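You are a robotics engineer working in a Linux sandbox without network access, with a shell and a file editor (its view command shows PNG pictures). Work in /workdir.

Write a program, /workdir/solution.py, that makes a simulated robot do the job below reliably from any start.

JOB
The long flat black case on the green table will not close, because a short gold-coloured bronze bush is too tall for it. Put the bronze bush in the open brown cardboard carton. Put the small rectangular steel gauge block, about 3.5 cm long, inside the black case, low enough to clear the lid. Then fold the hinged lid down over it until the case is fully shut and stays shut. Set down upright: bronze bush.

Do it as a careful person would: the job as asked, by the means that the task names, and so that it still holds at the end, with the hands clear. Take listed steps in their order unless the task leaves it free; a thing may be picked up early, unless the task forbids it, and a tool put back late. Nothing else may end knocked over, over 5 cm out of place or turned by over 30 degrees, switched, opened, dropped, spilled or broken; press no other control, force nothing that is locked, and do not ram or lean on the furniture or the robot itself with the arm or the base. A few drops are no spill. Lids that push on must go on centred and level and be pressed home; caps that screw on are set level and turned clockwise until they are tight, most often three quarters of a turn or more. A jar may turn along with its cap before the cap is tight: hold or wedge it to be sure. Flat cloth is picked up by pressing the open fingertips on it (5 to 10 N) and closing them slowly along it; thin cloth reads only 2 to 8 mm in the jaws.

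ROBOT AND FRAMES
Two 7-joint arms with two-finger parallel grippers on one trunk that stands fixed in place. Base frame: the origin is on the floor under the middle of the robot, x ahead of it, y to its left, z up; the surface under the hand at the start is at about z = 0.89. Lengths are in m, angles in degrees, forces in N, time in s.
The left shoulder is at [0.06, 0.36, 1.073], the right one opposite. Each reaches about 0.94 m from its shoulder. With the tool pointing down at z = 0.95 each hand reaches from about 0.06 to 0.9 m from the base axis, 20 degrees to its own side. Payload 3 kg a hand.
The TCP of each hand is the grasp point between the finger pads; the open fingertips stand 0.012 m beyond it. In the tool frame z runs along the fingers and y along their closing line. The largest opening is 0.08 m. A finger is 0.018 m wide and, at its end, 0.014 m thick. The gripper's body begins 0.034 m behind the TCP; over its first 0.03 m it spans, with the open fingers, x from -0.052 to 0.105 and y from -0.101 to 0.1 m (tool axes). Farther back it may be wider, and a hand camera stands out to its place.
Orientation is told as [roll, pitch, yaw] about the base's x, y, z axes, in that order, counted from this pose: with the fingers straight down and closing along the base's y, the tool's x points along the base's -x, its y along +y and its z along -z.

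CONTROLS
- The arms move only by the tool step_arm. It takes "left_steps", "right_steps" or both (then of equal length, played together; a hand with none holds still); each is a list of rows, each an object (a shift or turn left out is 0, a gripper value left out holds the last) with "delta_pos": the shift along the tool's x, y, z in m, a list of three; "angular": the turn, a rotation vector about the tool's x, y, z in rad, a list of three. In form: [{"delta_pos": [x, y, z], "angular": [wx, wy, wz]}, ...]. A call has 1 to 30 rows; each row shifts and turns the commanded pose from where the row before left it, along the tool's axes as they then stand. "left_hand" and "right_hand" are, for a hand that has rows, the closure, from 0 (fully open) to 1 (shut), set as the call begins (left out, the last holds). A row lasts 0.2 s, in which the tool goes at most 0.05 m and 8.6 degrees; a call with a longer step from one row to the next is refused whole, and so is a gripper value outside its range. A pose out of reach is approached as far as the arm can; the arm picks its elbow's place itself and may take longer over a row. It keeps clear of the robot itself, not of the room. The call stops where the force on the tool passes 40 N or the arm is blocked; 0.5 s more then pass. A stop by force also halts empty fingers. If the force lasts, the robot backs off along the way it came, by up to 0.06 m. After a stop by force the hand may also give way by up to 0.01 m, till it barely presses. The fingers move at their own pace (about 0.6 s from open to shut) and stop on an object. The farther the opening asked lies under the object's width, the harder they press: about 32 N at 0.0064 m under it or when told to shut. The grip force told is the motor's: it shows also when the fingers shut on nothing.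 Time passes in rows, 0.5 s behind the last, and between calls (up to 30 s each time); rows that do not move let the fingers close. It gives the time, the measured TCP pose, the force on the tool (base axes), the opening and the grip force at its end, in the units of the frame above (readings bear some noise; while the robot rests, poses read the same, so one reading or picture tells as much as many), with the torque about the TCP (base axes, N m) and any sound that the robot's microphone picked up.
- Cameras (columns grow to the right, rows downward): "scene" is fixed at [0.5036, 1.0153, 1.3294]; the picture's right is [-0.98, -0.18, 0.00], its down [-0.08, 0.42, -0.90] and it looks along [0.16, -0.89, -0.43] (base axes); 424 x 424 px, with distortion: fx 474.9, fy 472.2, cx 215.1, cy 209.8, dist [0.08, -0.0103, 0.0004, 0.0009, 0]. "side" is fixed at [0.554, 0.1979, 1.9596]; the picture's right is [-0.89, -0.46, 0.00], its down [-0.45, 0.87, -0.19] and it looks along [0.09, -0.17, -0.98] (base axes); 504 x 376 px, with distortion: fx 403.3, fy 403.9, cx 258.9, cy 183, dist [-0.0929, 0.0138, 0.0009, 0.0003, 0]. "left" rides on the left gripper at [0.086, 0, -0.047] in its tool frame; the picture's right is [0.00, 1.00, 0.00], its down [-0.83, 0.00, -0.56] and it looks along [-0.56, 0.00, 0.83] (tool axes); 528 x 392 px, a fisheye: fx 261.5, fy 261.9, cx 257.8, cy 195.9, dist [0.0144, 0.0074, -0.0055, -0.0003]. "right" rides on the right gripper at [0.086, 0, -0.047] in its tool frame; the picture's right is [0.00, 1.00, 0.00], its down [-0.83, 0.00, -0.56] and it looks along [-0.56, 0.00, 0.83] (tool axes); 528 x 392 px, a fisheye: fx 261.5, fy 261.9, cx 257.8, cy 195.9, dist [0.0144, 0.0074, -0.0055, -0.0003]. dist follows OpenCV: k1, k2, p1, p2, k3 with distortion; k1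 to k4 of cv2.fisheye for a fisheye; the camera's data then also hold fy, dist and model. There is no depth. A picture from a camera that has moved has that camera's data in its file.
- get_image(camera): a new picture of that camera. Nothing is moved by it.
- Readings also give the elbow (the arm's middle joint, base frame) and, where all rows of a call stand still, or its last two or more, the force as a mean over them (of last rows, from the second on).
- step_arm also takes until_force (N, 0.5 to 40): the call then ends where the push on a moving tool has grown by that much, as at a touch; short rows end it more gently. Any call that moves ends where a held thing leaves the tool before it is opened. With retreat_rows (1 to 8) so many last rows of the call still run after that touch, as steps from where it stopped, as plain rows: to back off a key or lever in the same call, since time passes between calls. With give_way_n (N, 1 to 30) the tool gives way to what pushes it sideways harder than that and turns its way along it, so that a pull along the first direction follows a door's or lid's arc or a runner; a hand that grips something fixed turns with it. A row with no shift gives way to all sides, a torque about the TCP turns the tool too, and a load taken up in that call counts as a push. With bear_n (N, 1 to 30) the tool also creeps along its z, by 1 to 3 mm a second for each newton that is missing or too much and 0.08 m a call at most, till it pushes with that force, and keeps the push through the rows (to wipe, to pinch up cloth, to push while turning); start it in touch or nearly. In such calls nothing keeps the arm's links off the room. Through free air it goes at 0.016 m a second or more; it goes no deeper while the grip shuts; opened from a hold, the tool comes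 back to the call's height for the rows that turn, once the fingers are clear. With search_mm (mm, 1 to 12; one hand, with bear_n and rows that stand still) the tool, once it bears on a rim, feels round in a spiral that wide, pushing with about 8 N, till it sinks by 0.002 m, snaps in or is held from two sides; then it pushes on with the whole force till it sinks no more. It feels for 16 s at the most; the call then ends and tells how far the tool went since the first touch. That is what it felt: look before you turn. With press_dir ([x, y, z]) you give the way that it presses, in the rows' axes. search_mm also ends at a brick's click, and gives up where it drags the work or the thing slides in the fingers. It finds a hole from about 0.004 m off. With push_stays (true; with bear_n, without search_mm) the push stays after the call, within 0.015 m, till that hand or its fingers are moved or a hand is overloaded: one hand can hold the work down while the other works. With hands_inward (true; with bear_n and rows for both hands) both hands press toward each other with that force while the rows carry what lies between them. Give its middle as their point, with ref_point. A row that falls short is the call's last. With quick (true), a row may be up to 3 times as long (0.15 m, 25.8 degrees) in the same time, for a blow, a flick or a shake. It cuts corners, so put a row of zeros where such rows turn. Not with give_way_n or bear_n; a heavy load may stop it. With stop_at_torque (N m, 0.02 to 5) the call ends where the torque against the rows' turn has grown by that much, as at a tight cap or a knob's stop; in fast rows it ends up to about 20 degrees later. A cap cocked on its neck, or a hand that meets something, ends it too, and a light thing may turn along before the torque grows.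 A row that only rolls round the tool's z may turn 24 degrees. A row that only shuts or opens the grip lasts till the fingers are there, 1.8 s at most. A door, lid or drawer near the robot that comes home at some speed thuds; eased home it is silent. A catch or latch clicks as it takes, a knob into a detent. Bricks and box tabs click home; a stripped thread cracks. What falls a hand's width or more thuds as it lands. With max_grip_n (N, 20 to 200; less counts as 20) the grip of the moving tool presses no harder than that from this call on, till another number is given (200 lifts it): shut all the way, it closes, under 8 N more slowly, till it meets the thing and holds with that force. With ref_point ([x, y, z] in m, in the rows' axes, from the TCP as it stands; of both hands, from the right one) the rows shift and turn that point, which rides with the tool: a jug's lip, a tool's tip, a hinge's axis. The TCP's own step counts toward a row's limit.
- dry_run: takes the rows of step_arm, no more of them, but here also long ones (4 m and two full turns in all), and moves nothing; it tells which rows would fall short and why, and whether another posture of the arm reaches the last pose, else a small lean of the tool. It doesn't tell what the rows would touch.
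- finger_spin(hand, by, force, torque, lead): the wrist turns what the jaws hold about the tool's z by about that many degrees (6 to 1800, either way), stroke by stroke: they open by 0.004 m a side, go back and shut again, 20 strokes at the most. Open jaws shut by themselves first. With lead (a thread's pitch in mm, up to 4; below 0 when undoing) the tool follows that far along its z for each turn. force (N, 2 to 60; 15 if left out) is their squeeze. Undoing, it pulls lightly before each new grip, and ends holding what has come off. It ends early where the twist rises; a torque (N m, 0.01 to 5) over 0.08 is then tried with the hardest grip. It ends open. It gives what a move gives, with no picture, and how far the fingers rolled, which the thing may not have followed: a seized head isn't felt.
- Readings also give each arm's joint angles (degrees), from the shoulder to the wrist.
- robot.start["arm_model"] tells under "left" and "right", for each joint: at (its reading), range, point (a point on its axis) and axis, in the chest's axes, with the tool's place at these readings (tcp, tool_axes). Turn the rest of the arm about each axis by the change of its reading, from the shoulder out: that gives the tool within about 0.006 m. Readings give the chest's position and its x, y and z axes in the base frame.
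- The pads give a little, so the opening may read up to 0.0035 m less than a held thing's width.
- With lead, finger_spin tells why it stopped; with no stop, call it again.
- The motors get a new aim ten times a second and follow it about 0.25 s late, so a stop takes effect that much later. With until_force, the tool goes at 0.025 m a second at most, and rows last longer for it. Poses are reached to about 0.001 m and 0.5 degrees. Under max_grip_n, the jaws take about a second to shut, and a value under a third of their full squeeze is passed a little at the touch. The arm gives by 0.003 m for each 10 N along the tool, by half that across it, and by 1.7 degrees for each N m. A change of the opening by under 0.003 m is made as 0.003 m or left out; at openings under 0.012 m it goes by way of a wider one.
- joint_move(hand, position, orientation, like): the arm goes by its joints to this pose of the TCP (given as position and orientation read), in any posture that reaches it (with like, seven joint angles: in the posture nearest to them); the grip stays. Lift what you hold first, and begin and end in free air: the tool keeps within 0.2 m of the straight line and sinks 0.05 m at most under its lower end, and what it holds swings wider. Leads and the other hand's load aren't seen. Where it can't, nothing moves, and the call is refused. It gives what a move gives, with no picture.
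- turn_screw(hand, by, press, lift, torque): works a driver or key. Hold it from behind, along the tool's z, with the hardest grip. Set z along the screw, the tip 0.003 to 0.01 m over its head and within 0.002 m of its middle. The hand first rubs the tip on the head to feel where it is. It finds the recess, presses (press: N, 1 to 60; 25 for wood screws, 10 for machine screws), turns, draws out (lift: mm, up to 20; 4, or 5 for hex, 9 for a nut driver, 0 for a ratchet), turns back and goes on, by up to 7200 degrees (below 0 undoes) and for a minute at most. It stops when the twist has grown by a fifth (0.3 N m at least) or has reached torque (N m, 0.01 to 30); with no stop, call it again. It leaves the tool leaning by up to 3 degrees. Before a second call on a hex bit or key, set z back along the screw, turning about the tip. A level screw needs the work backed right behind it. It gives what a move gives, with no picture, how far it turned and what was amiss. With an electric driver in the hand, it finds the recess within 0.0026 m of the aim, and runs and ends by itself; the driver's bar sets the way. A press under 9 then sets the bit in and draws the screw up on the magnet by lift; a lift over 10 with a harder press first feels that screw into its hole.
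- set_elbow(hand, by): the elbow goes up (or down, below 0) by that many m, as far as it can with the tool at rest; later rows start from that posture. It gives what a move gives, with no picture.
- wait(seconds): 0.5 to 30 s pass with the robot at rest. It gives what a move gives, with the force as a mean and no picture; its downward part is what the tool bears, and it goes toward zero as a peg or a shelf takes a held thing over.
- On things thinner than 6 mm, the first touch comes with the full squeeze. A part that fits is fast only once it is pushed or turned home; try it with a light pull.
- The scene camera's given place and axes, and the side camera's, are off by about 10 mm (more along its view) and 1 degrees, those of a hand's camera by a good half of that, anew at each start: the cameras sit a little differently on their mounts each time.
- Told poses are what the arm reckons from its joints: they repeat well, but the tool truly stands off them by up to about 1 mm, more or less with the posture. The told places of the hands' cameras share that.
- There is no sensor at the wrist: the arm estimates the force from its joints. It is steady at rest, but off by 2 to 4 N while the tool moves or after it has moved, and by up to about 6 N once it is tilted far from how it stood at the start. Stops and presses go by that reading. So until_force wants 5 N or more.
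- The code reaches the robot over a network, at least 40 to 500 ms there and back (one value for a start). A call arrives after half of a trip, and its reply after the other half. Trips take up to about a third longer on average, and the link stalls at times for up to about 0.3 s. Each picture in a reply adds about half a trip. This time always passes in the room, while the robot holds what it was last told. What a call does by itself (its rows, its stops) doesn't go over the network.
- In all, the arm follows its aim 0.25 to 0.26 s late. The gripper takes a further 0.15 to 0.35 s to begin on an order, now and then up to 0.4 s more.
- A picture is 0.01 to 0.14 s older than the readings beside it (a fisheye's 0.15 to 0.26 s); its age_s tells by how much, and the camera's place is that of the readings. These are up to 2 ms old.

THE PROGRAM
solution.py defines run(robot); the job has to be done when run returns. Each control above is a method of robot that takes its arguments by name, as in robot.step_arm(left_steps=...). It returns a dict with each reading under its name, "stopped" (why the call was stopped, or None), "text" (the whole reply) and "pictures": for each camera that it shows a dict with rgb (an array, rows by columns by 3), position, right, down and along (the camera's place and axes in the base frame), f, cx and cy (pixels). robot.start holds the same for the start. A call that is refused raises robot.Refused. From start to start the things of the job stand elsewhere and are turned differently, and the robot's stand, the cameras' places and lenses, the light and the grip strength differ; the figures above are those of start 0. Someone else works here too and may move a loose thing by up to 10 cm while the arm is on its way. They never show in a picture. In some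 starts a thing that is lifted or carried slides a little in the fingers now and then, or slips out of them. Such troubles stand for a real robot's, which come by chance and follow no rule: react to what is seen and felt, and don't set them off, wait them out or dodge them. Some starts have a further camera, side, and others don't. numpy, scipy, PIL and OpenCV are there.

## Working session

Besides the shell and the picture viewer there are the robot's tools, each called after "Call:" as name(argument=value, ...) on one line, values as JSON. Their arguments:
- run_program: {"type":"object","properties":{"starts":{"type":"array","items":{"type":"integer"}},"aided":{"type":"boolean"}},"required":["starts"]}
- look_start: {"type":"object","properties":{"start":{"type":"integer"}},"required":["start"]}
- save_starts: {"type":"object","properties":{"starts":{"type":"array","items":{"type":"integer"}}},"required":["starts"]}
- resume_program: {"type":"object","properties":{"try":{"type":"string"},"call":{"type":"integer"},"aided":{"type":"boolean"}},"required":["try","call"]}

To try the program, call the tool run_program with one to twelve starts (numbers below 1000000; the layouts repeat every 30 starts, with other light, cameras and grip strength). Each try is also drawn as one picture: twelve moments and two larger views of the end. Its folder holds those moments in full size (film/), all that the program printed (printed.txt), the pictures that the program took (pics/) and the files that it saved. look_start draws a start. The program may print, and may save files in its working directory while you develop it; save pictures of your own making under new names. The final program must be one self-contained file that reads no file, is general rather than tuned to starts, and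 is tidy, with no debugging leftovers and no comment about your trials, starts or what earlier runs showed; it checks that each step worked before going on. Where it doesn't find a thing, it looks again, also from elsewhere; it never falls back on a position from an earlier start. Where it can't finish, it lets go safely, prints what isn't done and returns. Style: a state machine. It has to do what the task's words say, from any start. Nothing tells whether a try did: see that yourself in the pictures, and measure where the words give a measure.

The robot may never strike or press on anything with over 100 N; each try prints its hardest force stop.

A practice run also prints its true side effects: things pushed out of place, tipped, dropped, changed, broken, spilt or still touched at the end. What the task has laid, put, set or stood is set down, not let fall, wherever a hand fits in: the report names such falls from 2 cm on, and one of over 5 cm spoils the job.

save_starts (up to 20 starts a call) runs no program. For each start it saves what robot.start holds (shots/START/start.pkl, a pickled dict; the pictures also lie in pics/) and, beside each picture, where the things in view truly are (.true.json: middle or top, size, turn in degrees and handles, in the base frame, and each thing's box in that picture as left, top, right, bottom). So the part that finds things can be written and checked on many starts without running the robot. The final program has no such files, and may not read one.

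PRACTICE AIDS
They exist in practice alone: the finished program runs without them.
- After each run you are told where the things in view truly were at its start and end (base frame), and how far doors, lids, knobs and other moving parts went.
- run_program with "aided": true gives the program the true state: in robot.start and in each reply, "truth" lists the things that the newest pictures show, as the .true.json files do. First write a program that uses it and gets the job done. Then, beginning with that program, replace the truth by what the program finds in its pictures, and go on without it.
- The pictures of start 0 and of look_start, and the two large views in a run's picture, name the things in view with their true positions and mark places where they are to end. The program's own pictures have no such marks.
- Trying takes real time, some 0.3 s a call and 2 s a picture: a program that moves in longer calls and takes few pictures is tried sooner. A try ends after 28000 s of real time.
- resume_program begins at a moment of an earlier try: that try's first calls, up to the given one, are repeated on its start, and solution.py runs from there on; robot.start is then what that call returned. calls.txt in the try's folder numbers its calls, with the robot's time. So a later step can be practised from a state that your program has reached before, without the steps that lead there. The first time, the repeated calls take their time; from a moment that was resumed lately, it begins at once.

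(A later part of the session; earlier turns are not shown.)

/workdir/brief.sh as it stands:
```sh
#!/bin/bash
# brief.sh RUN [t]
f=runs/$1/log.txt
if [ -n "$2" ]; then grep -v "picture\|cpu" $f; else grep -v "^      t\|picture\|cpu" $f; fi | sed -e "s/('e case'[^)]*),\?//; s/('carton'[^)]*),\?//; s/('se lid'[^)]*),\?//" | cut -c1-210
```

Call:
run_program(starts=[139,140,141,142,143,144,145,146,147,148,149], aided=true)

```text
start 139: the program ran to its end; ended at 635 s after 233 calls; force stops 0; side effects: none; picture: runs/029_start139/film.png
truly, at the start (base frame, m): bronze bush middle [0.659, -0.015, 0.906], turned 90.0 degrees; parts carton top [0.6, 0.298, 0.893], turned 77.0 degrees; gauge block middle [0.807, 0.216, 0.897], turned -4.0 degrees; gauge case top [0.659, -0.015, 0.894], turned 93.0 degrees; gauge case lid middle [0.664, -0.084, 0.955], turned to 105.0 degrees (shut 0.0, open 105.0); red clipboard middle [0.559, -0.262, 0.896], turned 84.0 degrees; job list sheet middle [0.559, -0.275, 0.893], its own corners [[0.441, -0.399, 0.893], [0.65, -0.42, 0.893], [0.677, -0.151, 0.893], [0.468, -0.131, 0.893]], 100% lying open; red clipboard clip middle [0.573, -0.132, 0.901], turned to -0.0 degrees (shut 0.0, open 28.0); open parts carton middle [0.6, 0.298, 0.92], turned 77.0 degrees; marker pen middle [0.583, 0.2, 0.902], turned 100.0 degrees; black gauge case middle [0.659, -0.015, 0.899], turned 93.0 degrees
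truly, at the end (base frame, m): bronze bush middle [0.62, 0.241, 0.905], turned 141.0 degrees; parts carton top [0.6, 0.298, 0.893], turned 77.0 degrees; gauge block middle [0.655, -0.018, 0.901], turned 159.0 degrees; gauge case top [0.659, -0.016, 0.894], turned 93.0 degrees; gauge case lid middle [0.661, -0.016, 0.914], turned to -0.0 degrees (shut 0.0, open 105.0)
truly, parts that move: gauge case lid turns from 0 (shut) to 105 (open) degrees: 105 at the start, -0 to 105 on the way, -0 at the end; red clipboard clip turns from 0 (shut) to 28 (open) degrees: -0 at the start, -0 to -0 on the way, -0 at the end
grasp: the bronze bush is no longer where it was
carry: the part has slipped out of the fingers
carry: the part has slipped out of the fingers
grasp: the hand fell short
carry: the part has slipped out of the fingers
The job is done.
t 634.5 pictures 76 surveys 1

start 140: the program ran to its end; ended at 204 s after 66 calls; force stops 0; side effects: none; picture: runs/029_start140/film.png
truly, at the start (base frame, m): bronze bush middle [0.659, -0.065, 0.906], turned 90.0 degrees; parts carton top [0.6, 0.42, 0.893], turned -49.0 degrees; gauge block middle [0.822, 0.111, 0.897], turned 39.0 degrees; gauge case top [0.659, -0.065, 0.894], turned 93.0 degrees; gauge case lid middle [0.664, -0.134, 0.955], turned to 105.0 degrees (shut 0.0, open 105.0); red clipboard clip middle [0.573, -0.182, 0.901], turned to -0.0 degrees (shut 0.0, open 28.0); open parts carton middle [0.6, 0.42, 0.92], turned -49.0 degrees; red clipboard middle [0.559, -0.312, 0.896], turned 84.0 degrees; job list sheet middle [0.559, -0.325, 0.893], its own corners [[0.441, -0.449, 0.893], [0.65, -0.47, 0.893], [0.677, -0.201, 0.893], [0.468, -0.181, 0.893]], 100% lying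 open; marker pen middle [0.53, 0.492, 0.902], turned -26.0 degrees; black gauge case middle [0.659, -0.065, 0.899], turned 93.0 degrees; packing list sheet middle [0.861, -0.341, 0.89], its own corners [[0.943, -0.185, 0.89], [0.73, -0.223, 0.891], [0.778, -0.497, 0.89], [0.991, -0.46, 0.89]], 100% lying open; stores slip middle [0.859, -0.098, 0.89], its own corners [[0.912, -0.146, 0.89], [0.896, -0.037, 0.89], [0.807, -0.049, 0.89], [0.823, -0.158, 0.89]], 100% lying open
truly, at the end (base frame, m): bronze bush middle [0.646, 0.396, 0.905], turned 45.0 degrees; parts carton top [0.6, 0.42, 0.893], turned -49.0 degrees; gauge block middle [0.656, -0.067, 0.901], turned 3.0 degrees; gauge case top [0.659, -0.065, 0.894], turned 93.0 degrees; gauge case lid middle [0.661, -0.065, 0.914], turned to -0.0 degrees (shut 0.0, open 105.0); marker pen middle [0.53, 0.492, 0.902], turned -26.0 degrees; open parts carton middle [0.6, 0.42, 0.92], turned -49.0 degrees; job list sheet middle [0.559, -0.325, 0.893], its own corners [[0.441, -0.449, 0.893], [0.65, -0.47, 0.893], [0.677, -0.201, 0.893], [0.468, -0.181, 0.893]], 100% lying open; red clipboard middle [0.559, -0.312, 0.896], turned 84.0 degrees
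truly, parts that move: gauge case lid turns from 0 (shut) to 105 (open) degrees: 105 at the start, -0 to 105 on the way, -0 at the end; red clipboard clip turns from 0 (shut) to 28 (open) degrees: -0 at the start, -0 to -0 on the way, -0 at the end
The job is done.
t 203.5 pictures 22 surveys 1

start 141: the program ran to its end; ended at 196 s after 67 calls; force stops 0; side effects: none; picture: runs/029_start141/film.png
truly, at the start (base frame, m): bronze bush middle [0.659, -0.065, 0.906], turned 90.0 degrees; parts carton top [0.612, 0.34, 0.893], turned 93.0 degrees; gauge block middle [0.907, 0.147, 0.897], turned 177.0 degrees; gauge case top [0.659, -0.065, 0.894], turned 93.0 degrees; gauge case lid middle [0.664, -0.134, 0.955], turned to 105.0 degrees (shut 0.0, open 105.0); marker pen middle [0.623, 0.241, 0.902], turned 117.0 degrees; open parts carton middle [0.612, 0.34, 0.92], turned 93.0 degrees; red clipboard clip middle [0.573, -0.182, 0.901], turned to -0.0 degrees (shut 0.0, open 28.0); red clipboard middle [0.559, -0.313, 0.896], turned 84.0 degrees; job list sheet middle [0.559, -0.325, 0.893], its own corners [[0.441, -0.45, 0.893], [0.65, -0.47, 0.893], [0.677, -0.201, 0.893], [0.468, -0.181, 0.893]], 100% lying open; black gauge case middle [0.659, -0.065, 0.899], turned 93.0 degrees; packing list sheet middle [0.86, -0.342, 0.89], its own corners [[0.943, -0.185, 0.89], [0.73, -0.223, 0.891], [0.778, -0.498, 0.89], [0.991, -0.46, 0.89]], 100% lying open
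truly, at the end (base frame, m): bronze bush middle [0.59, 0.365, 0.905], turned -171.0 degrees; parts carton top [0.612, 0.34, 0.893], turned 93.0 degrees; gauge block middle [0.659, -0.069, 0.901], turned 68.0 degrees; gauge case top [0.659, -0.065, 0.894], turned 93.0 degrees; gauge case lid middle [0.661, -0.065, 0.914], turned to -0.0 degrees (shut 0.0, open 105.0); job list sheet middle [0.559, -0.325, 0.893], its own corners [[0.441, -0.45, 0.893], [0.65, -0.47, 0.893], [0.677, -0.201, 0.893], [0.468, -0.181, 0.893]], 100% lying open; open parts carton middle [0.612, 0.34, 0.92], turned 93.0 degrees; red clipboard middle [0.559, -0.313, 0.896], turned 84.0 degrees
truly, parts that move: gauge case lid turns from 0 (shut) to 105 (open) degrees: 105 at the start, -0 to 105 on the way, -0 at the end; red clipboard clip turns from 0 (shut) to 28 (open) degrees: -0 at the start, -0 to -0 on the way, -0 at the end
The job is done.
t 196.2 pictures 22 surveys 1

start 142: the program ran to its end; ended at 252 s after 77 calls; force stops 0; side effects: none; picture: runs/029_start142/film.png
truly, at the start (base frame, m): bronze bush middle [0.659, -0.115, 0.906], turned 90.0 degrees; parts carton top [0.763, 0.36, 0.893], turned 85.0 degrees; gauge block middle [0.71, -0.018, 0.897], turned 80.0 degrees; gauge case top [0.659, -0.115, 0.894], turned 93.0 degrees; gauge case lid middle [0.664, -0.184, 0.955], turned to 105.0 degrees (shut 0.0, open 105.0); red clipboard clip middle [0.573, -0.232, 0.901], turned to -0.0 degrees (shut 0.0, open 28.0); red clipboard middle [0.559, -0.363, 0.896], turned 84.0 degrees; job list sheet middle [0.559, -0.375, 0.893], its own corners [[0.441, -0.5, 0.893], [0.65, -0.52, 0.893], [0.677, -0.251, 0.893], [0.468, -0.231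, 0.893]], 100% lying open; black gauge case middle [0.659, -0.115, 0.899], turned 93.0 degrees; marker pen middle [0.759, 0.26, 0.902], turned 108.0 degrees; open parts carton middle [0.763, 0.36, 0.92], turned 85.0 degrees; stores slip middle [0.859, -0.148, 0.89], its own corners [[0.912, -0.196, 0.89], [0.896, -0.087, 0.89], [0.807, -0.1, 0.89], [0.823, -0.209, 0.89]], 100% lying open; packing list sheet middle [0.86, -0.392, 0.89], its own corners [[0.943, -0.235, 0.89], [0.73, -0.273, 0.891], [0.778, -0.548, 0.89], [0.991, -0.51, 0.89]], 100% lying open
truly, at the end (base frame, m): bronze bush middle [0.749, 0.414, 0.905], turned 176.0 degrees; parts carton top [0.763, 0.36, 0.893], turned 85.0 degrees; gauge block middle [0.655, -0.118, 0.901], turned 3.0 degrees; gauge case top [0.659, -0.116, 0.894], turned 93.0 degrees; gauge case lid middle [0.66, -0.116, 0.914], turned to -0.0 degrees (shut 0.0, open 105.0); job list sheet middle [0.559, -0.375, 0.893], its own corners [[0.441, -0.5, 0.893], [0.65, -0.52, 0.893], [0.677, -0.251, 0.893], [0.468, -0.231, 0.893]], 100% lying open; red clipboard middle [0.559, -0.363, 0.896], turned 84.0 degrees
truly, parts that move: gauge case lid turns from 0 (shut) to 105 (open) degrees: 105 at the start, -0 to 105 on the way, -0 at the end; red clipboard clip turns from 0 (shut) to 28 (open) degrees: -0 at the start, -0 to -0 on the way, -0 at the end
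grasp: the gauge block is no longer where it was
The job is done.
t 251.9 pictures 27 surveys 1

start 143: the program ran to its end; ended at 234 s after 66 calls; force stops 0; side effects: none; picture: runs/029_start143/film.png
truly, at the start (base frame, m): bronze bush middle [0.659, -0.015, 0.906], turned 90.0 degrees; parts carton top [0.78, 0.474, 0.893], turned -82.0 degrees; gauge block middle [0.662, 0.073, 0.897], turned 98.0 degrees; gauge case top [0.659, -0.015, 0.894], turned 93.0 degrees; gauge case lid middle [0.664, -0.084, 0.955], turned to 105.0 degrees (shut 0.0, open 105.0); job list sheet middle [0.559, -0.275, 0.893], its own corners [[0.441, -0.399, 0.893], [0.65, -0.42, 0.893], [0.677, -0.151, 0.893], [0.468, -0.131, 0.893]], 100% lying open; red clipboard middle [0.559, -0.262, 0.896], turned 84.0 degrees; red clipboard clip middle [0.573, -0.132, 0.901], turned to -0.0 degrees (shut 0.0, open 28.0); packing list sheet middle [0.861, -0.291, 0.89], its own corners [[0.943, -0.135, 0.89], [0.73, -0.173, 0.891], [0.778, -0.447, 0.89], [0.991, -0.41, 0.89]], 100% lying open; black gauge case middle [0.659, -0.015, 0.899], turned 93.0 degrees; open parts carton middle [0.78, 0.474, 0.92], turned -82.0 degrees; stores slip middle [0.859, -0.048, 0.89], its own corners [[0.912, -0.096, 0.89], [0.896, 0.013, 0.89], [0.807, 0.001, 0.89], [0.823, -0.108, 0.89]], 100% lying open
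truly, at the end (base frame, m): bronze bush middle [0.795, 0.403, 0.905], turned 133.0 degrees; parts carton top [0.78, 0.474, 0.893], turned -82.0 degrees; gauge block middle [0.654, -0.017, 0.901], turned 97.0 degrees; gauge case top [0.659, -0.015, 0.894], turned 93.0 degrees; gauge case lid middle [0.661, -0.015, 0.914], turned to -0.0 degrees (shut 0.0, open 105.0)
truly, parts that move: gauge case lid turns from 0 (shut) to 105 (open) degrees: 105 at the start, -0 to 105 on the way, -0 at the end; red clipboard clip turns from 0 (shut) to 28 (open) degrees: -0 at the start, -0 to -0 on the way, -0 at the end
The job is done.
t 233.5 pictures 22 surveys 1

start 144: the program ran to its end; ended at 256 s after 83 calls; force stops 0; side effects: none; picture: runs/029_start144/film.png
truly, at the start (base frame, m): bronze bush middle [0.709, -0.065, 0.906], turned 90.0 degrees; parts carton top [0.636, 0.251, 0.893], turned 93.0 degrees; gauge block middle [0.708, 0.027, 0.897], turned 8.0 degrees; gauge case top [0.709, -0.065, 0.894], turned 93.0 degrees; gauge case lid middle [0.714, -0.134, 0.955], turned to 105.0 degrees (shut 0.0, open 105.0); red clipboard clip middle [0.623, -0.182, 0.901], turned to -0.0 degrees (shut 0.0, open 28.0); marker pen middle [0.647, 0.152, 0.902], turned 116.0 degrees; red clipboard middle [0.609, -0.312, 0.896], turned 84.0 degrees; open parts carton middle [0.636, 0.251, 0.92], turned 93.0 degrees; job list sheet middle [0.609, -0.325, 0.893], its own corners [[0.491, -0.449, 0.893], [0.7, -0.47, 0.893], [0.727, -0.201, 0.893], [0.518, -0.181, 0.893]], 100% lying open; black gauge case middle [0.709, -0.065, 0.899], turned 93.0 degrees; packing list sheet middle [0.911, -0.341, 0.89], its own corners [[0.993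, -0.185, 0.89], [0.78, -0.223, 0.891], [0.828, -0.497, 0.89], [1.041, -0.46, 0.89]], 100% lying open; stores slip middle [0.909, -0.098, 0.89], its own corners [[0.962, -0.146, 0.89], [0.946, -0.037, 0.89], [0.857, -0.049, 0.89], [0.873, -0.158, 0.89]], 100% lying open
truly, at the end (base frame, m): bronze bush middle [0.614, 0.272, 0.905], turned 169.0 degrees; parts carton top [0.636, 0.251, 0.893], turned 93.0 degrees; gauge block middle [0.71, -0.077, 0.901], turned -154.0 degrees; gauge case top [0.71, -0.065, 0.894], turned 93.0 degrees; gauge case lid middle [0.711, -0.065, 0.914], turned to -0.0 degrees (shut 0.0, open 105.0)
truly, parts that move: gauge case lid turns from 0 (shut) to 105 (open) degrees: 105 at the start, -0 to 105 on the way, -0 at the end; red clipboard clip turns from 0 (shut) to 28 (open) degrees: -0 at the start, -0 to -0 on the way, -0 at the end
grasp: the jaws have not got the gauge block
The job is done.
t 256.3 pictures 27 surveys 1

start 145: the program ran to its end; ended at 221 s after 71 calls; force stops 0; side effects: none; picture: runs/029_start145/film.png
truly, at the start (base frame, m): bronze bush middle [0.659, -0.165, 0.906], turned 90.0 degrees; parts carton top [0.666, 0.236, 0.893], turned 130.0 degrees; gauge block middle [0.756, -0.249, 0.897], turned 90.0 degrees; gauge case top [0.659, -0.165, 0.894], turned 93.0 degrees; gauge case lid middle [0.664, -0.234, 0.955], turned to 105.0 degrees (shut 0.0, open 105.0); red clipboard clip middle [0.573, -0.282, 0.901], turned to -0.0 degrees (shut 0.0, open 28.0); red clipboard middle [0.559, -0.413, 0.896], turned 84.0 degrees; job list sheet middle [0.559, -0.425, 0.893], its own corners [[0.441, -0.55, 0.893], [0.65, -0.57, 0.893], [0.677, -0.301, 0.893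], [0.468, -0.281, 0.893]], 100% lying open; black gauge case middle [0.659, -0.165, 0.899], turned 93.0 degrees; open parts carton middle [0.666, 0.236, 0.92], turned 130.0 degrees; marker pen middle [0.734, 0.163, 0.902], turned 153.0 degrees; packing list sheet middle [0.86, -0.442, 0.89], its own corners [[0.943, -0.285, 0.89], [0.73, -0.323, 0.891], [0.778, -0.598, 0.89], [0.991, -0.56, 0.89]], 100% lying open
truly, at the end (base frame, m): bronze bush middle [0.663, 0.269, 0.905], turned 24.0 degrees; parts carton top [0.666, 0.236, 0.893], turned 130.0 degrees; gauge block middle [0.658, -0.159, 0.901], turned -88.0 degrees; gauge case top [0.659, -0.166, 0.894], turned 93.0 degrees; gauge case lid middle [0.661, -0.166, 0.914], turned to -0.0 degrees (shut 0.0, open 105.0); job list sheet middle [0.559, -0.425, 0.893], its own corners [[0.441, -0.55, 0.893], [0.65, -0.57, 0.893], [0.677, -0.301, 0.893], [0.468, -0.281, 0.893]], 100% lying open; red clipboard middle [0.559, -0.413, 0.896], turned 84.0 degrees
truly, parts that move: gauge case lid turns from 0 (shut) to 105 (open) degrees: 105 at the start, -0 to 105 on the way, -0 at the end; red clipboard clip turns from 0 (shut) to 28 (open) degrees: -0 at the start, -0 to -0 on the way, -0 at the end
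The job is done.
t 221.1 pictures 22 surveys 1

start 146: the program ran to its end; ended at 211 s after 67 calls; force stops 0; side effects: none; picture: runs/029_start146/film.png
truly, at the start (base frame, m): bronze bush middle [0.659, -0.115, 0.906], turned 90.0 degrees; parts carton top [0.68, 0.405, 0.893], turned 122.0 degrees; gauge block middle [0.869, 0.185, 0.897], turned 107.0 degrees; gauge case top [0.659, -0.115, 0.894], turned 93.0 degrees; gauge case lid middle [0.664, -0.184, 0.955], turned to 105.0 degrees (shut 0.0, open 105.0); red clipboard clip middle [0.573, -0.232, 0.901], turned to -0.0 degrees (shut 0.0, open 28.0); red clipboard middle [0.559, -0.363, 0.896], turned 84.0 degrees; job list sheet middle [0.559, -0.375, 0.893], its own corners [[0.441, -0.5, 0.893], [0.65, -0.52, 0.893], [0.677, -0.251, 0.893], [0.468, -0.231, 0.893]], 100% lying open; black gauge case middle [0.659, -0.115, 0.899], turned 93.0 degrees; open parts carton middle [0.68, 0.405, 0.92], turned 122.0 degrees; marker pen middle [0.737, 0.323, 0.902], turned 145.0 degrees; packing list sheet middle [0.86, -0.392, 0.89], its own corners [[0.943, -0.235, 0.89], [0.73, -0.273, 0.891], [0.778, -0.548, 0.89], [0.991, -0.51, 0.89]], 100% lying open; stores slip middle [0.859, -0.148, 0.89], its own corners [[0.912, -0.196, 0.89], [0.896, -0.087, 0.89], [0.807, -0.1, 0.89], [0.823, -0.209, 0.89]], 100% lying open
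truly, at the end (base frame, m): bronze bush middle [0.669, 0.46, 0.905], turned 33.0 degrees; parts carton top [0.68, 0.405, 0.893], turned 122.0 degrees; gauge block middle [0.658, -0.116, 0.901], turned 3.0 degrees; gauge case top [0.659, -0.116, 0.894], turned 93.0 degrees; gauge case lid middle [0.661, -0.115, 0.914], turned to -0.0 degrees (shut 0.0, open 105.0); job list sheet middle [0.559, -0.375, 0.893], its own corners [[0.441, -0.5, 0.893], [0.65, -0.52, 0.893], [0.677, -0.251, 0.893], [0.468, -0.231, 0.893]], 100% lying open; red clipboard middle [0.559, -0.363, 0.896], turned 84.0 degrees
truly, parts that move: gauge case lid turns from 0 (shut) to 105 (open) degrees: 105 at the start, -0 to 105 on the way, -0 at the end; red clipboard clip turns from 0 (shut) to 28 (open) degrees: -0 at the start, -0 to -0 on the way, -0 at the end
The job is done.
t 210.6 pictures 22 surveys 1

start 147: the program ran to its end; ended at 215 s after 65 calls; force stops 0; side effects: none; picture: runs/029_start147/film.png
truly, at the start (base frame, m): bronze bush middle [0.659, -0.015, 0.906], turned 90.0 degrees; parts carton top [0.682, 0.243, 0.893], turned 7.0 degrees; gauge block middle [0.769, 0.081, 0.897], turned -54.0 degrees; gauge case top [0.659, -0.015, 0.894], turned 93.0 degrees; gauge case lid middle [0.664, -0.084, 0.955], turned to 105.0 degrees (shut 0.0, open 105.0); marker pen middle [0.584, 0.225, 0.902], turned 31.0 degrees; open parts carton middle [0.682, 0.243, 0.92], turned 7.0 degrees; job list sheet middle [0.559, -0.275, 0.893], its own corners [[0.441, -0.4, 0.893], [0.65, -0.42, 0.893], [0.677, -0.151, 0.893], [0.468, -0.131, 0.893]], 100% lying open; red clipboard middle [0.559, -0.263, 0.896], turned 84.0 degrees; red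 clipboard clip middle [0.573, -0.132, 0.901], turned to -0.0 degrees (shut 0.0, open 28.0); black gauge case middle [0.659, -0.015, 0.899], turned 93.0 degrees
truly, at the end (base frame, m): bronze bush middle [0.727, 0.267, 0.905], turned 93.0 degrees; parts carton top [0.682, 0.243, 0.893], turned 7.0 degrees; gauge block middle [0.654, -0.017, 0.901], turned -176.0 degrees; gauge case top [0.659, -0.016, 0.894], turned 93.0 degrees; gauge case lid middle [0.66, -0.016, 0.914], turned to -0.0 degrees (shut 0.0, open 105.0)
truly, parts that move: gauge case lid turns from 0 (shut) to 105 (open) degrees: 105 at the start, -0 to 105 on the way, -0 at the end; red clipboard clip turns from 0 (shut) to 28 (open) degrees: -0 at the start, -0 to -0 on the way, -0 at the end
The job is done.
t 215.2 pictures 22 surveys 1

start 148: the program ran to its end; ended at 453 s after 146 calls; force stops 0; side effects: none; picture: runs/029_start148/film.png
truly, at the start (base frame, m): bronze bush middle [0.709, -0.065, 0.906], turned 90.0 degrees; parts carton top [0.694, 0.466, 0.893], turned -100.0 degrees; gauge block middle [0.852, 0.159, 0.897], turned 109.0 degrees; gauge case top [0.709, -0.065, 0.894], turned 93.0 degrees; gauge case lid middle [0.714, -0.134, 0.955], turned to 105.0 degrees (shut 0.0, open 105.0); red clipboard clip middle [0.623, -0.182, 0.901], turned to -0.0 degrees (shut 0.0, open 28.0); red clipboard middle [0.609, -0.313, 0.896], turned 84.0 degrees; job list sheet middle [0.609, -0.325, 0.893], its own corners [[0.491, -0.45, 0.893], [0.7, -0.47, 0.893], [0.727, -0.201, 0.893], [0.518, -0.181, 0.893]], 100% lying open; black gauge case middle [0.709, -0.065, 0.899], turned 93.0 degrees; open parts carton middle [0.694, 0.466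, 0.92], turned -100.0 degrees
truly, at the end (base frame, m): bronze bush middle [0.69, 0.422, 0.905], turned 89.0 degrees; parts carton top [0.694, 0.466, 0.893], turned -99.0 degrees; gauge block middle [0.706, -0.067, 0.901], turned 3.0 degrees; gauge case top [0.709, -0.065, 0.894], turned 93.0 degrees; gauge case lid middle [0.71, -0.065, 0.914], turned to -0.0 degrees (shut 0.0, open 105.0)
truly, parts that move: gauge case lid turns from 0 (shut) to 105 (open) degrees: 105 at the start, -0 to 105 on the way, -0 at the end; red clipboard clip turns from 0 (shut) to 28 (open) degrees: -0 at the start, -0 to -0 on the way, -0 at the end
grasp: the part has slipped out of the fingers
carry: the part has slipped out of the fingers
The job is done.
t 452.7 pictures 47 surveys 1

start 149: the program ran to its end; ended at 208 s after 67 calls; force stops 0; side effects: none; picture: runs/029_start149/film.png
truly, at the start (base frame, m): bronze bush middle [0.659, -0.065, 0.906], turned 90.0 degrees; parts carton top [0.56, 0.383, 0.893], turned 90.0 degrees; gauge block middle [0.76, 0.067, 0.897], turned 3.0 degrees; gauge case top [0.659, -0.065, 0.894], turned 93.0 degrees; gauge case lid middle [0.664, -0.134, 0.955], turned to 105.0 degrees (shut 0.0, open 105.0); red clipboard middle [0.559, -0.313, 0.896], turned 84.0 degrees; job list sheet middle [0.559, -0.325, 0.893], its own corners [[0.441, -0.45, 0.893], [0.65, -0.47, 0.893], [0.677, -0.201, 0.893], [0.468, -0.181, 0.893]], 100% lying open; marker pen middle [0.565, 0.283, 0.902], turned 113.0 degrees; red clipboard clip middle [0.573, -0.182, 0.901], turned to -0.0 degrees (shut 0.0, open 28.0); open parts carton middle [0.56, 0.383, 0.92], turned 90.0 degrees; black gauge case middle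 [0.659, -0.065, 0.899], turned 93.0 degrees; packing list sheet middle [0.86, -0.342, 0.89], its own corners [[0.943, -0.185, 0.89], [0.73, -0.223, 0.891], [0.778, -0.498, 0.89], [0.991, -0.46, 0.89]], 100% lying open; stores slip middle [0.859, -0.098, 0.89], its own corners [[0.912, -0.146, 0.89], [0.896, -0.037, 0.89], [0.807, -0.05, 0.89], [0.823, -0.159, 0.89]], 100% lying open
truly, at the end (base frame, m): bronze bush middle [0.559, 0.435, 0.905], turned -179.0 degrees; parts carton top [0.56, 0.383, 0.893], turned 90.0 degrees; gauge block middle [0.655, -0.068, 0.901], turned 3.0 degrees; gauge case top [0.659, -0.066, 0.894], turned 93.0 degrees; gauge case lid middle [0.661, -0.065, 0.914], turned to -0.0 degrees (shut 0.0, open 105.0); open parts carton middle [0.56, 0.383, 0.92], turned 90.0 degrees; job list sheet middle [0.559, -0.325, 0.893], its own corners [[0.441, -0.45, 0.893], [0.65, -0.47, 0.893], [0.677, -0.201, 0.893], [0.468, -0.181, 0.893]], 100% lying open; red clipboard middle [0.559, -0.313, 0.896], turned 84.0 degrees
truly, parts that move: gauge case lid turns from 0 (shut) to 105 (open) degrees: 105 at the start, -0 to 105 on the way, -0 at the end; red clipboard clip turns from 0 (shut) to 28 (open) degrees: -0 at the start, -0 to -0 on the way, -0 at the end
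The job is done.
t 207.8 pictures 22 surveys 1
```

```bash
cd /workdir && ./brief.sh 029_start139 | grep -v "search \[" | cut -c1-180 | head -120; echo ------; ./brief.sh 028_start137 t | sed -n '/TELL_ENDS/,/CARRY/p' | cut -c1-200 | head -70
```

```text
SURVEY step 0
    Case[0.656, -0.0175, 3.0, 105.0] Carton[0.597, 0.297, 77.625]
    truth [('e bush', [0.659, -0.015, 0.906], 90.0, 0), (' block', [0.807, 0.216, 0.897], -4.0, 0),   ]
SEARCH step 0
INSPECT step 0
    truth [('e bush', [0.659, -0.015, 0.906], 90.0, 0), (' block', [0.807, 0.216, 0.897], -4.0, 0),   ]
PLAN step 0
GRASP step 0
    grip left [ 0.6582 -0.0141  0.9138] closing -20 lean 14->14 open 0.047 skew 0 cost 0.22 direct True
    confirm Bush[0.6583, -0.0141, 80.8362, 0.894, 1.0, 1.0] 0.0
    !! Setback('the bronze bush is no longer where it was')
RECOVER step 0
INSPECT step 0
    truth [('e bush', [0.607, 0.003, 0.907], 89.0, 0), (' block', [0.807, 0.216, 0.897], -4.0, 0),   ]
INSPECT step 0
    truth [('e bush', [0.607, 0.003, 0.907], 89.0, 0), (' block', [0.807, 0.216, 0.897], -4.0, 0),   ]
PLAN step 0
GRASP step 0
    grip left [6.056e-01 3.000e-04 9.134e-01] closing 0 lean -10->-10 open 0.047 skew 0 cost 0.71 direct True
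    confirm Bush[0.606, 0.0028, 78.5593, 0.894, 1.0, 1.0] 0.92
CARRY step 0
    !! Setback('the part has slipped out of the fingers')
RECOVER step 0
INSPECT step 0
    truth [('e bush', [0.604, -0.011, 0.907], -103.0, 180), (' block', [0.807, 0.216, 0.897], -4.0, 0),   ]
INSPECT step 0
    truth [('e bush', [0.604, -0.011, 0.907], -103.0, 180), (' block', [0.807, 0.216, 0.897], -4.0, 0),   ]
TELL_ENDS step 0
PLAN step 0
GRASP step 0
    grip right [ 0.603  -0.008   0.9107] closing 30 lean 25->-45 open 0.047 skew 0 cost 0.42 direct False
    confirm Bush[0.6051, -0.012, 12.6419, 0.894, 1.0, -1.0] 0.95
CARRY step 0
SET_DOWN step 0
INSPECT step 0
    truth [('e bush', [0.72, -0.346, 0.902], -178.0, 89), (' block', [0.807, 0.216, 0.897], -4.0, 0),   ]
TELL_ENDS step 0
PLAN step 0
GRASP step 0
    grip right [ 0.7202 -0.3442  0.9067] closing 3 lean 25->-45 open 0.047 skew 0 cost 0.42 direct False
    confirm Bush[0.7207, -0.347, 92.8679, 0.89, 0.0, 1.0] 0.87
CARRY step 0
SET_DOWN step 0
INSPECT step 0
    truth [('e bush', [0.722, -0.346, 0.903], 136.0, 0), (' block', [0.807, 0.216, 0.897], -4.0, 0),   ]
TELL_ENDS step 0
PLAN step 0
GRASP step 0
    grip right [ 0.7223 -0.3466  0.9145] closing 10 lean -22->-22 open 0.047 skew 0 cost 0.82 direct True
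    confirm Bush[0.723, -0.3466, 65.6989, 0.89, 1.0, 1.0] 0.81
CARRY step 0
    !! Setback('the part has slipped out of the fingers')
RECOVER step 0
INSPECT step 0
    truth [('e bush', [0.832, -0.391, 0.902], -91.0, 90), (' block', [0.807, 0.216, 0.897], -4.0, 0),   ]
INSPECT step 0
    truth [('e bush', [0.832, -0.391, 0.902], -91.0, 90), (' block', [0.807, 0.216, 0.897], -4.0, 0),   ]
TELL_ENDS step 0
PLAN step 0
GRASP step 0
    grip right [ 0.8318 -0.3915  0.9068] closing -91 lean -45->25 open 0.047 skew 0 cost 0.42 direct False
    !! FellShort('the hand fell short')
RECOVER step 0
INSPECT step 0
    truth [('e bush', [0.832, -0.391, 0.902], -91.0, 90), (' block', [0.807, 0.216, 0.897], -4.0, 0),   ]
TELL_ENDS step 0
PLAN step 0
GRASP step 0
    grip right [ 0.8297 -0.3922  0.9067] closing 89 lean 25->-45 open 0.047 skew 0 cost 0.42 direct False
    confirm Bush[0.8325, -0.3907, 178.2312, 0.89, 0.0, 1.0] 0.84
CARRY step 0
SET_DOWN step 0
INSPECT step 0
    truth [('e bush', [0.722, -0.387, 0.903], -126.0, 0), (' block', [0.807, 0.216, 0.897], -4.0, 0),   ]
TELL_ENDS step 0
PLAN step 0
GRASP step 0
    grip right [ 0.7233 -0.388   0.9105] closing 0 lean -22->-22 open 0.047 skew 0 cost 0.54 direct True
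    confirm Bush[0.7233, -0.388, 144.6704, 0.89, 1.0, 1.0] 0.84
CARRY step 0
SET_DOWN step 0
INSPECT step 0
    truth [('e bush', [0.62, 0.241, 0.905], 141.0, 0), (' block', [0.807, 0.216, 0.897], -4.0, 0),   ]
SEARCH step 1
INSPECT step 1
    truth [('e bush', [0.62, 0.241, 0.905], 141.0, 0), (' block', [0.807, 0.216, 0.897], -4.0, 0),   ]
PLAN step 1
GRASP step 1
    grip left [0.8057 0.2165 0.9053] closing 167 lean 9->9 open 0.036 skew -8 cost 0.15 direct True
    confirm Block[0.8065, 0.218, 90.0, 0.89, 0.014] 0.82
CARRY step 1
    !! Setback('the part has slipped out of the fingers')
RECOVER step 1
INSPECT step 1
    truth [('e bush', [0.62, 0.241, 0.905], 141.0, 0), (' block', [0.658, -0.011, 0.901], 175.0, 0),   ]
PLAN step 1
GRASP step 1
    grip left [ 0.6578 -0.0104  0.9107] closing -13 lean 25->25 open 0.036 skew -8 cost 0.42 direct True
    confirm Block[0.6578, -0.0104, 85.0, 0.894, 0.014] 0.61
CARRY step 1
SET_DOWN step 1
INSPECT step 1
    truth [('e bush', [0.62, 0.241, 0.905], 141.0, 0), (' block', [0.655, -0.018, 0.901], 159.0, 0),   ]
SHUT_LID step 2
CHECK_LID step 2
    truth [('e bush', [0.62, 0.241, 0.905], 141.0, 0), (' block', [0.655, -0.018, 0.901], 159.0, 0),   ]
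END step 3
------
TELL_ENDS step 0
      t102.6 l 23 [0.609, 0.2289, 0.9803] [-0.1, -25.1, -29.9] F [-1.2, -0.3, 2.2] w 0.0799 j7 -35.8 el1.38  
      t106.8 l 16 [0.6422, 0.2384, 0.9495] [0.1, -24.9, 9.9] F [-0.6, -0.7, 0.6] w 0.0799 j7 48.8 el1.37  
      t113.8 l 30 [0.6234, 0.2261, 1.0004] [-11.9, -10.9, -148.0] F [-0.9, -0.6, 2.6] w 0.0799 j7 -131.4 el1.34  
      t116.4 l 10 [0.6189, 0.2226, 0.9802] [0.3, -25.1, 170.0] F [1.5, 1.1, 1.3] w 0.0799 j7 -171.0 el1.32  
      t119.8 l 12 [0.6209, 0.2242, 0.9812] [0.0, -24.9, 150.2] F [2.2, -0.8, 1.1] w 0.0799 j7 -185.7 el1.32  
PLAN step 0
GRASP step 0
    grip left [0.6129 0.2229 0.907 ] closing -26 lean -35->-35 open 0.049 skew 0 cost 6.96 direct False
      t128.3 l 25 [0.5988, 0.1943, 0.9666] [-0.1, 35.2, -116.6] F [-0.4, -1.0, 1.6] w 0.049 j7 -59.9 el1.37  
    confirm Bush[0.6146, 0.2253, 146.1996, 0.89, 0.0, 1.0] 0.76
      t132.3 l 6 [0.6125, 0.223, 0.9074] [-0.1, 35.2, -116.1] F [0.3, -2.2, 1.9] w 0.049 j7 -55.5 el1.35  
      t133.8 l 2 [0.6124, 0.2228, 0.9075] [-0.1, 35.2, -116.1] F [0.2, -2.4, 1.7] w 0.0248 j7 -55.6 el1.35  
      t135.9 l 9 [0.5989, 0.1955, 0.967] [0.3, 34.8, -116.4] F [0.7, -0.2, 1.3] w 0.0 j7 -60.1 el1.37 stopped in row 9 (left hand): the held thing left the tool; the comman 
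    !! Setback('the part has slipped out of the fingers')
RECOVER step 0
      t137.1 l 3 [0.5961, 0.1882, 0.9779] [0.3, 34.8, -116.5] F [1.6, 1.1, 0.9] w 0.0 j7 -60.7 el1.37  
INSPECT step 0
      t141.0 l 12 [0.5723, 0.1238, 1.0044] [0.0, 15.3, -110.2] F [0.4, 0.9, 3.3] w 0.0796 j7 -68.8 el1.37  
      t144.7 l 13 [0.5914, 0.1745, 1.0276] [0.1, -12.3, -109.7] F [-0.9, -0.8, 3.0] w 0.0796 j7 -100.3 el1.38  
    search [('Bush[0.6854, 0.155, 251.25, 0.89, 0.0, 0.0]', 0.81)]
    truth [('e bush', [0.684, 0.156, 0.902], -17.0, 89), (' block', [0.719, 0.208, 0.897], -95.0, 0),   ]
INSPECT step 0
      t148.7 l 13 [0.6589, 0.0831, 1.0043] [-0.1, 14.9, -110.1] F [0.1, 0.2, 1.8] w 0.0796 j7 -69.9 el1.33  
      t152.2 l 12 [0.6776, 0.1344, 1.028] [0.2, -11.8, -110.1] F [0.8, -0.8, 0.8] w 0.0796 j7 -93.5 el1.33  
    search [('Bush[0.685, 0.1551, 71.25, 0.89, 0.0, 0.0]', 0.84)]
    truth [('e bush', [0.684, 0.156, 0.902], -17.0, 89), (' block', [0.719, 0.208, 0.897], -95.0, 0),   ]
TELL_ENDS step 0
      t155.5 l 11 [0.6686, 0.1128, 0.9465] [-0.1, -25.0, -109.7] F [-0.8, -0.1, -0.6] w 0.0796 j7 -102.3 el1.31  
      t159.5 l 15 [0.655, 0.1471, 0.9498] [0.0, -24.9, -150.1] F [1.2, 0.1, 1.1] w 0.0796 j7 -133.2 el1.29  
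      t166.4 l 30 [0.3877, 0.5131, 1.2499] [-0.2, 0.2, -0.1] F [-0.1, -0.3, 0.1] w 0.0796 j7 -31.3 el1.38  
      t167.3 l 1 [0.3877, 0.5131, 1.2498] [-0.2, 0.2, -0.1] F [0.1, -0.2, 0.1] w 0.0796 j7 -31.3 el1.38  
      t174.0 r 30 [0.6216, 0.0132, 1.0218] [2.1, -19.7, 63.7] F [-2.0, -1.7, -0.5] w 0.0799 j7 -39.5 el1.35  
      t176.8 r 11 [0.6847, 0.1542, 0.9458] [0.0, -24.9, 69.9] F [0.3, -0.6, 0.3] w 0.0799 j7 -36.3 el1.23  
      t183.8 r 30 [0.4504, -0.372, 1.1869] [3.8, -4.1, 26.7] F [-0.2, 0.3, -2.1] w 0.0799 j7 -34.4 el1.38  
      t186.7 r 11 [0.3872, -0.5143, 1.2472] [0.4, -0.1, 0.0] F [-1.3, -0.5, -2.0] w 0.0799 j7 -23.6 el1.38  
      t193.3 l 30 [0.6915, 0.1498, 0.9601] [-0.1, -25.1, 30.0] F [-0.9, 0.7, 3.1] w 0.0796 j7 90.4 el1.32  
      t194.4 l 2 [0.6914, 0.1499, 0.9455] [-0.1, -25.0, 30.0] F [1.2, -0.5, -0.3] w 0.0796 j7 91.7 el1.31  
PLAN step 0
GRASP step 0
    grip left [0.6847 0.1541 0.9068] closing -17 lean -45->25 open 0.047 skew 0 cost 0.42 direct True
      t202.1 l 28 [0.6729, 0.1165, 0.9458] [-0.4, 45.2, -107.5] F [0.7, -0.8, 2.4] w 0.0468 j7 -45.1 el1.25  
    confirm Bush[0.685, 0.1547, 72.717, 0.89, 0.0, -1.0] 0.86
      t205.7 l 6 [0.685, 0.1545, 0.9069] [0.5, 45.0, -106.8] F [0.2, -0.7, 2.0] w 0.0468 j7 -43.5 el1.24  
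      t207.4 l 2 [0.685, 0.1544, 0.907] [0.6, 45.0, -106.8] F [0.5, -0.8, 2.1] w 0.0234 j7 -43.5 el1.24  
      t209.6 l 8 [0.6734, 0.117, 0.9453] [-0.3, 45.2, -107.5] F [1.1, 0.5, -1.3] w 0.0234 j7 -45.2 el1.25  
CARRY step 0
TELL_ENDS step 0
      t237.1 l 13 [0.6173, 0.3751, 0.9644] [0.1, 0.3, -170.1] F [0.3, 0.7, 0.6] w 0.0799 j7 -138.4 el1.29  
      t242.2 l 20 [0.6653, 0.3331, 0.9802] [-0.3, -12.2, -89.9] F [-0.7, 0.4, -0.7] w 0.0799 j7 -70.9 el1.30  
SEARCH step 1
    search [('Block[0.719, 0.207, 175.0, 0.89, 0.014]', 0.91), ('Block[0.5305, -0.042, 90.0, 0.894, 0.035]', 0.31), ('Block[0.658, -0.091, 15.0, 0.894, 0.035]', 0.19)]
INSPECT step 1
      t248.6 l 17 [0.6924, 0.1349, 1.0041] [-0.1, 15.1, -109.9] F [0.9, -0.4, 0.6] w 0.0799 j7 -62.3 el1.29  
      t252.1 l 12 [0.7123, 0.1856, 1.0285] [0.4, -11.9, -110.0] F [-0.4, -1.8, -0.7] w 0.0799 j7 -77.9 el1.27  
    search [('Block[0.7195, 0.2067, 175.0, 0.89, 0.014]', 1.03), ('Block[0.7195, 0.2037, 175.0, 0.89, 0.009]', 0.59), ('Block[0.715, 0.2187, 0.0, 0.89, 0.035]', 0.19)]
    truth [('e bush', [0.664, 0.385, 0.905], -79.0, 0), (' block', [0.719, 0.208, 0.897], -95.0, 0),   ]
PLAN step 1
GRASP step 1
    grip left [0.7195 0.2067 0.9062] closing 175 lean 18->18 open 0.057 skew 0 cost 0.86 direct True
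      t262.3 l 30 [0.7166, 0.1892, 0.9785] [5.6, -13.8, 64.1] F [1.1, -0.6, 1.9] w 0.0569 j7 98.3 el1.30  
      t264.4 l 7 [0.7171, 0.1902, 0.9728] [0.2, -18.2, 84.9] F [0.9, 0.8, 1.1] w 0.0569 j7 119.2 el1.30  
    confirm Block[0.7188, 0.206, 175.0, 0.89, 0.014] 0.99
      t268.3 l 6 [0.7198, 0.2063, 0.9063] [0.0, -17.8, 84.9] F [1.7, 0.2, 1.9] w 0.0569 j7 119.3 el1.28  
      t270.2 l 2 [0.7198, 0.2063, 0.9065] [0.0, -17.7, 84.9] F [1.7, 0.4, 1.8] w 0.0342 j7 119.3 el1.28  
      t272.7 l 9 [0.718, 0.1897, 0.9726] [0.1, -18.2, 84.8] F [1.1, -0.6, -0.9] w 0.0342 j7 117.4 el1.30  
CARRY step 1
```

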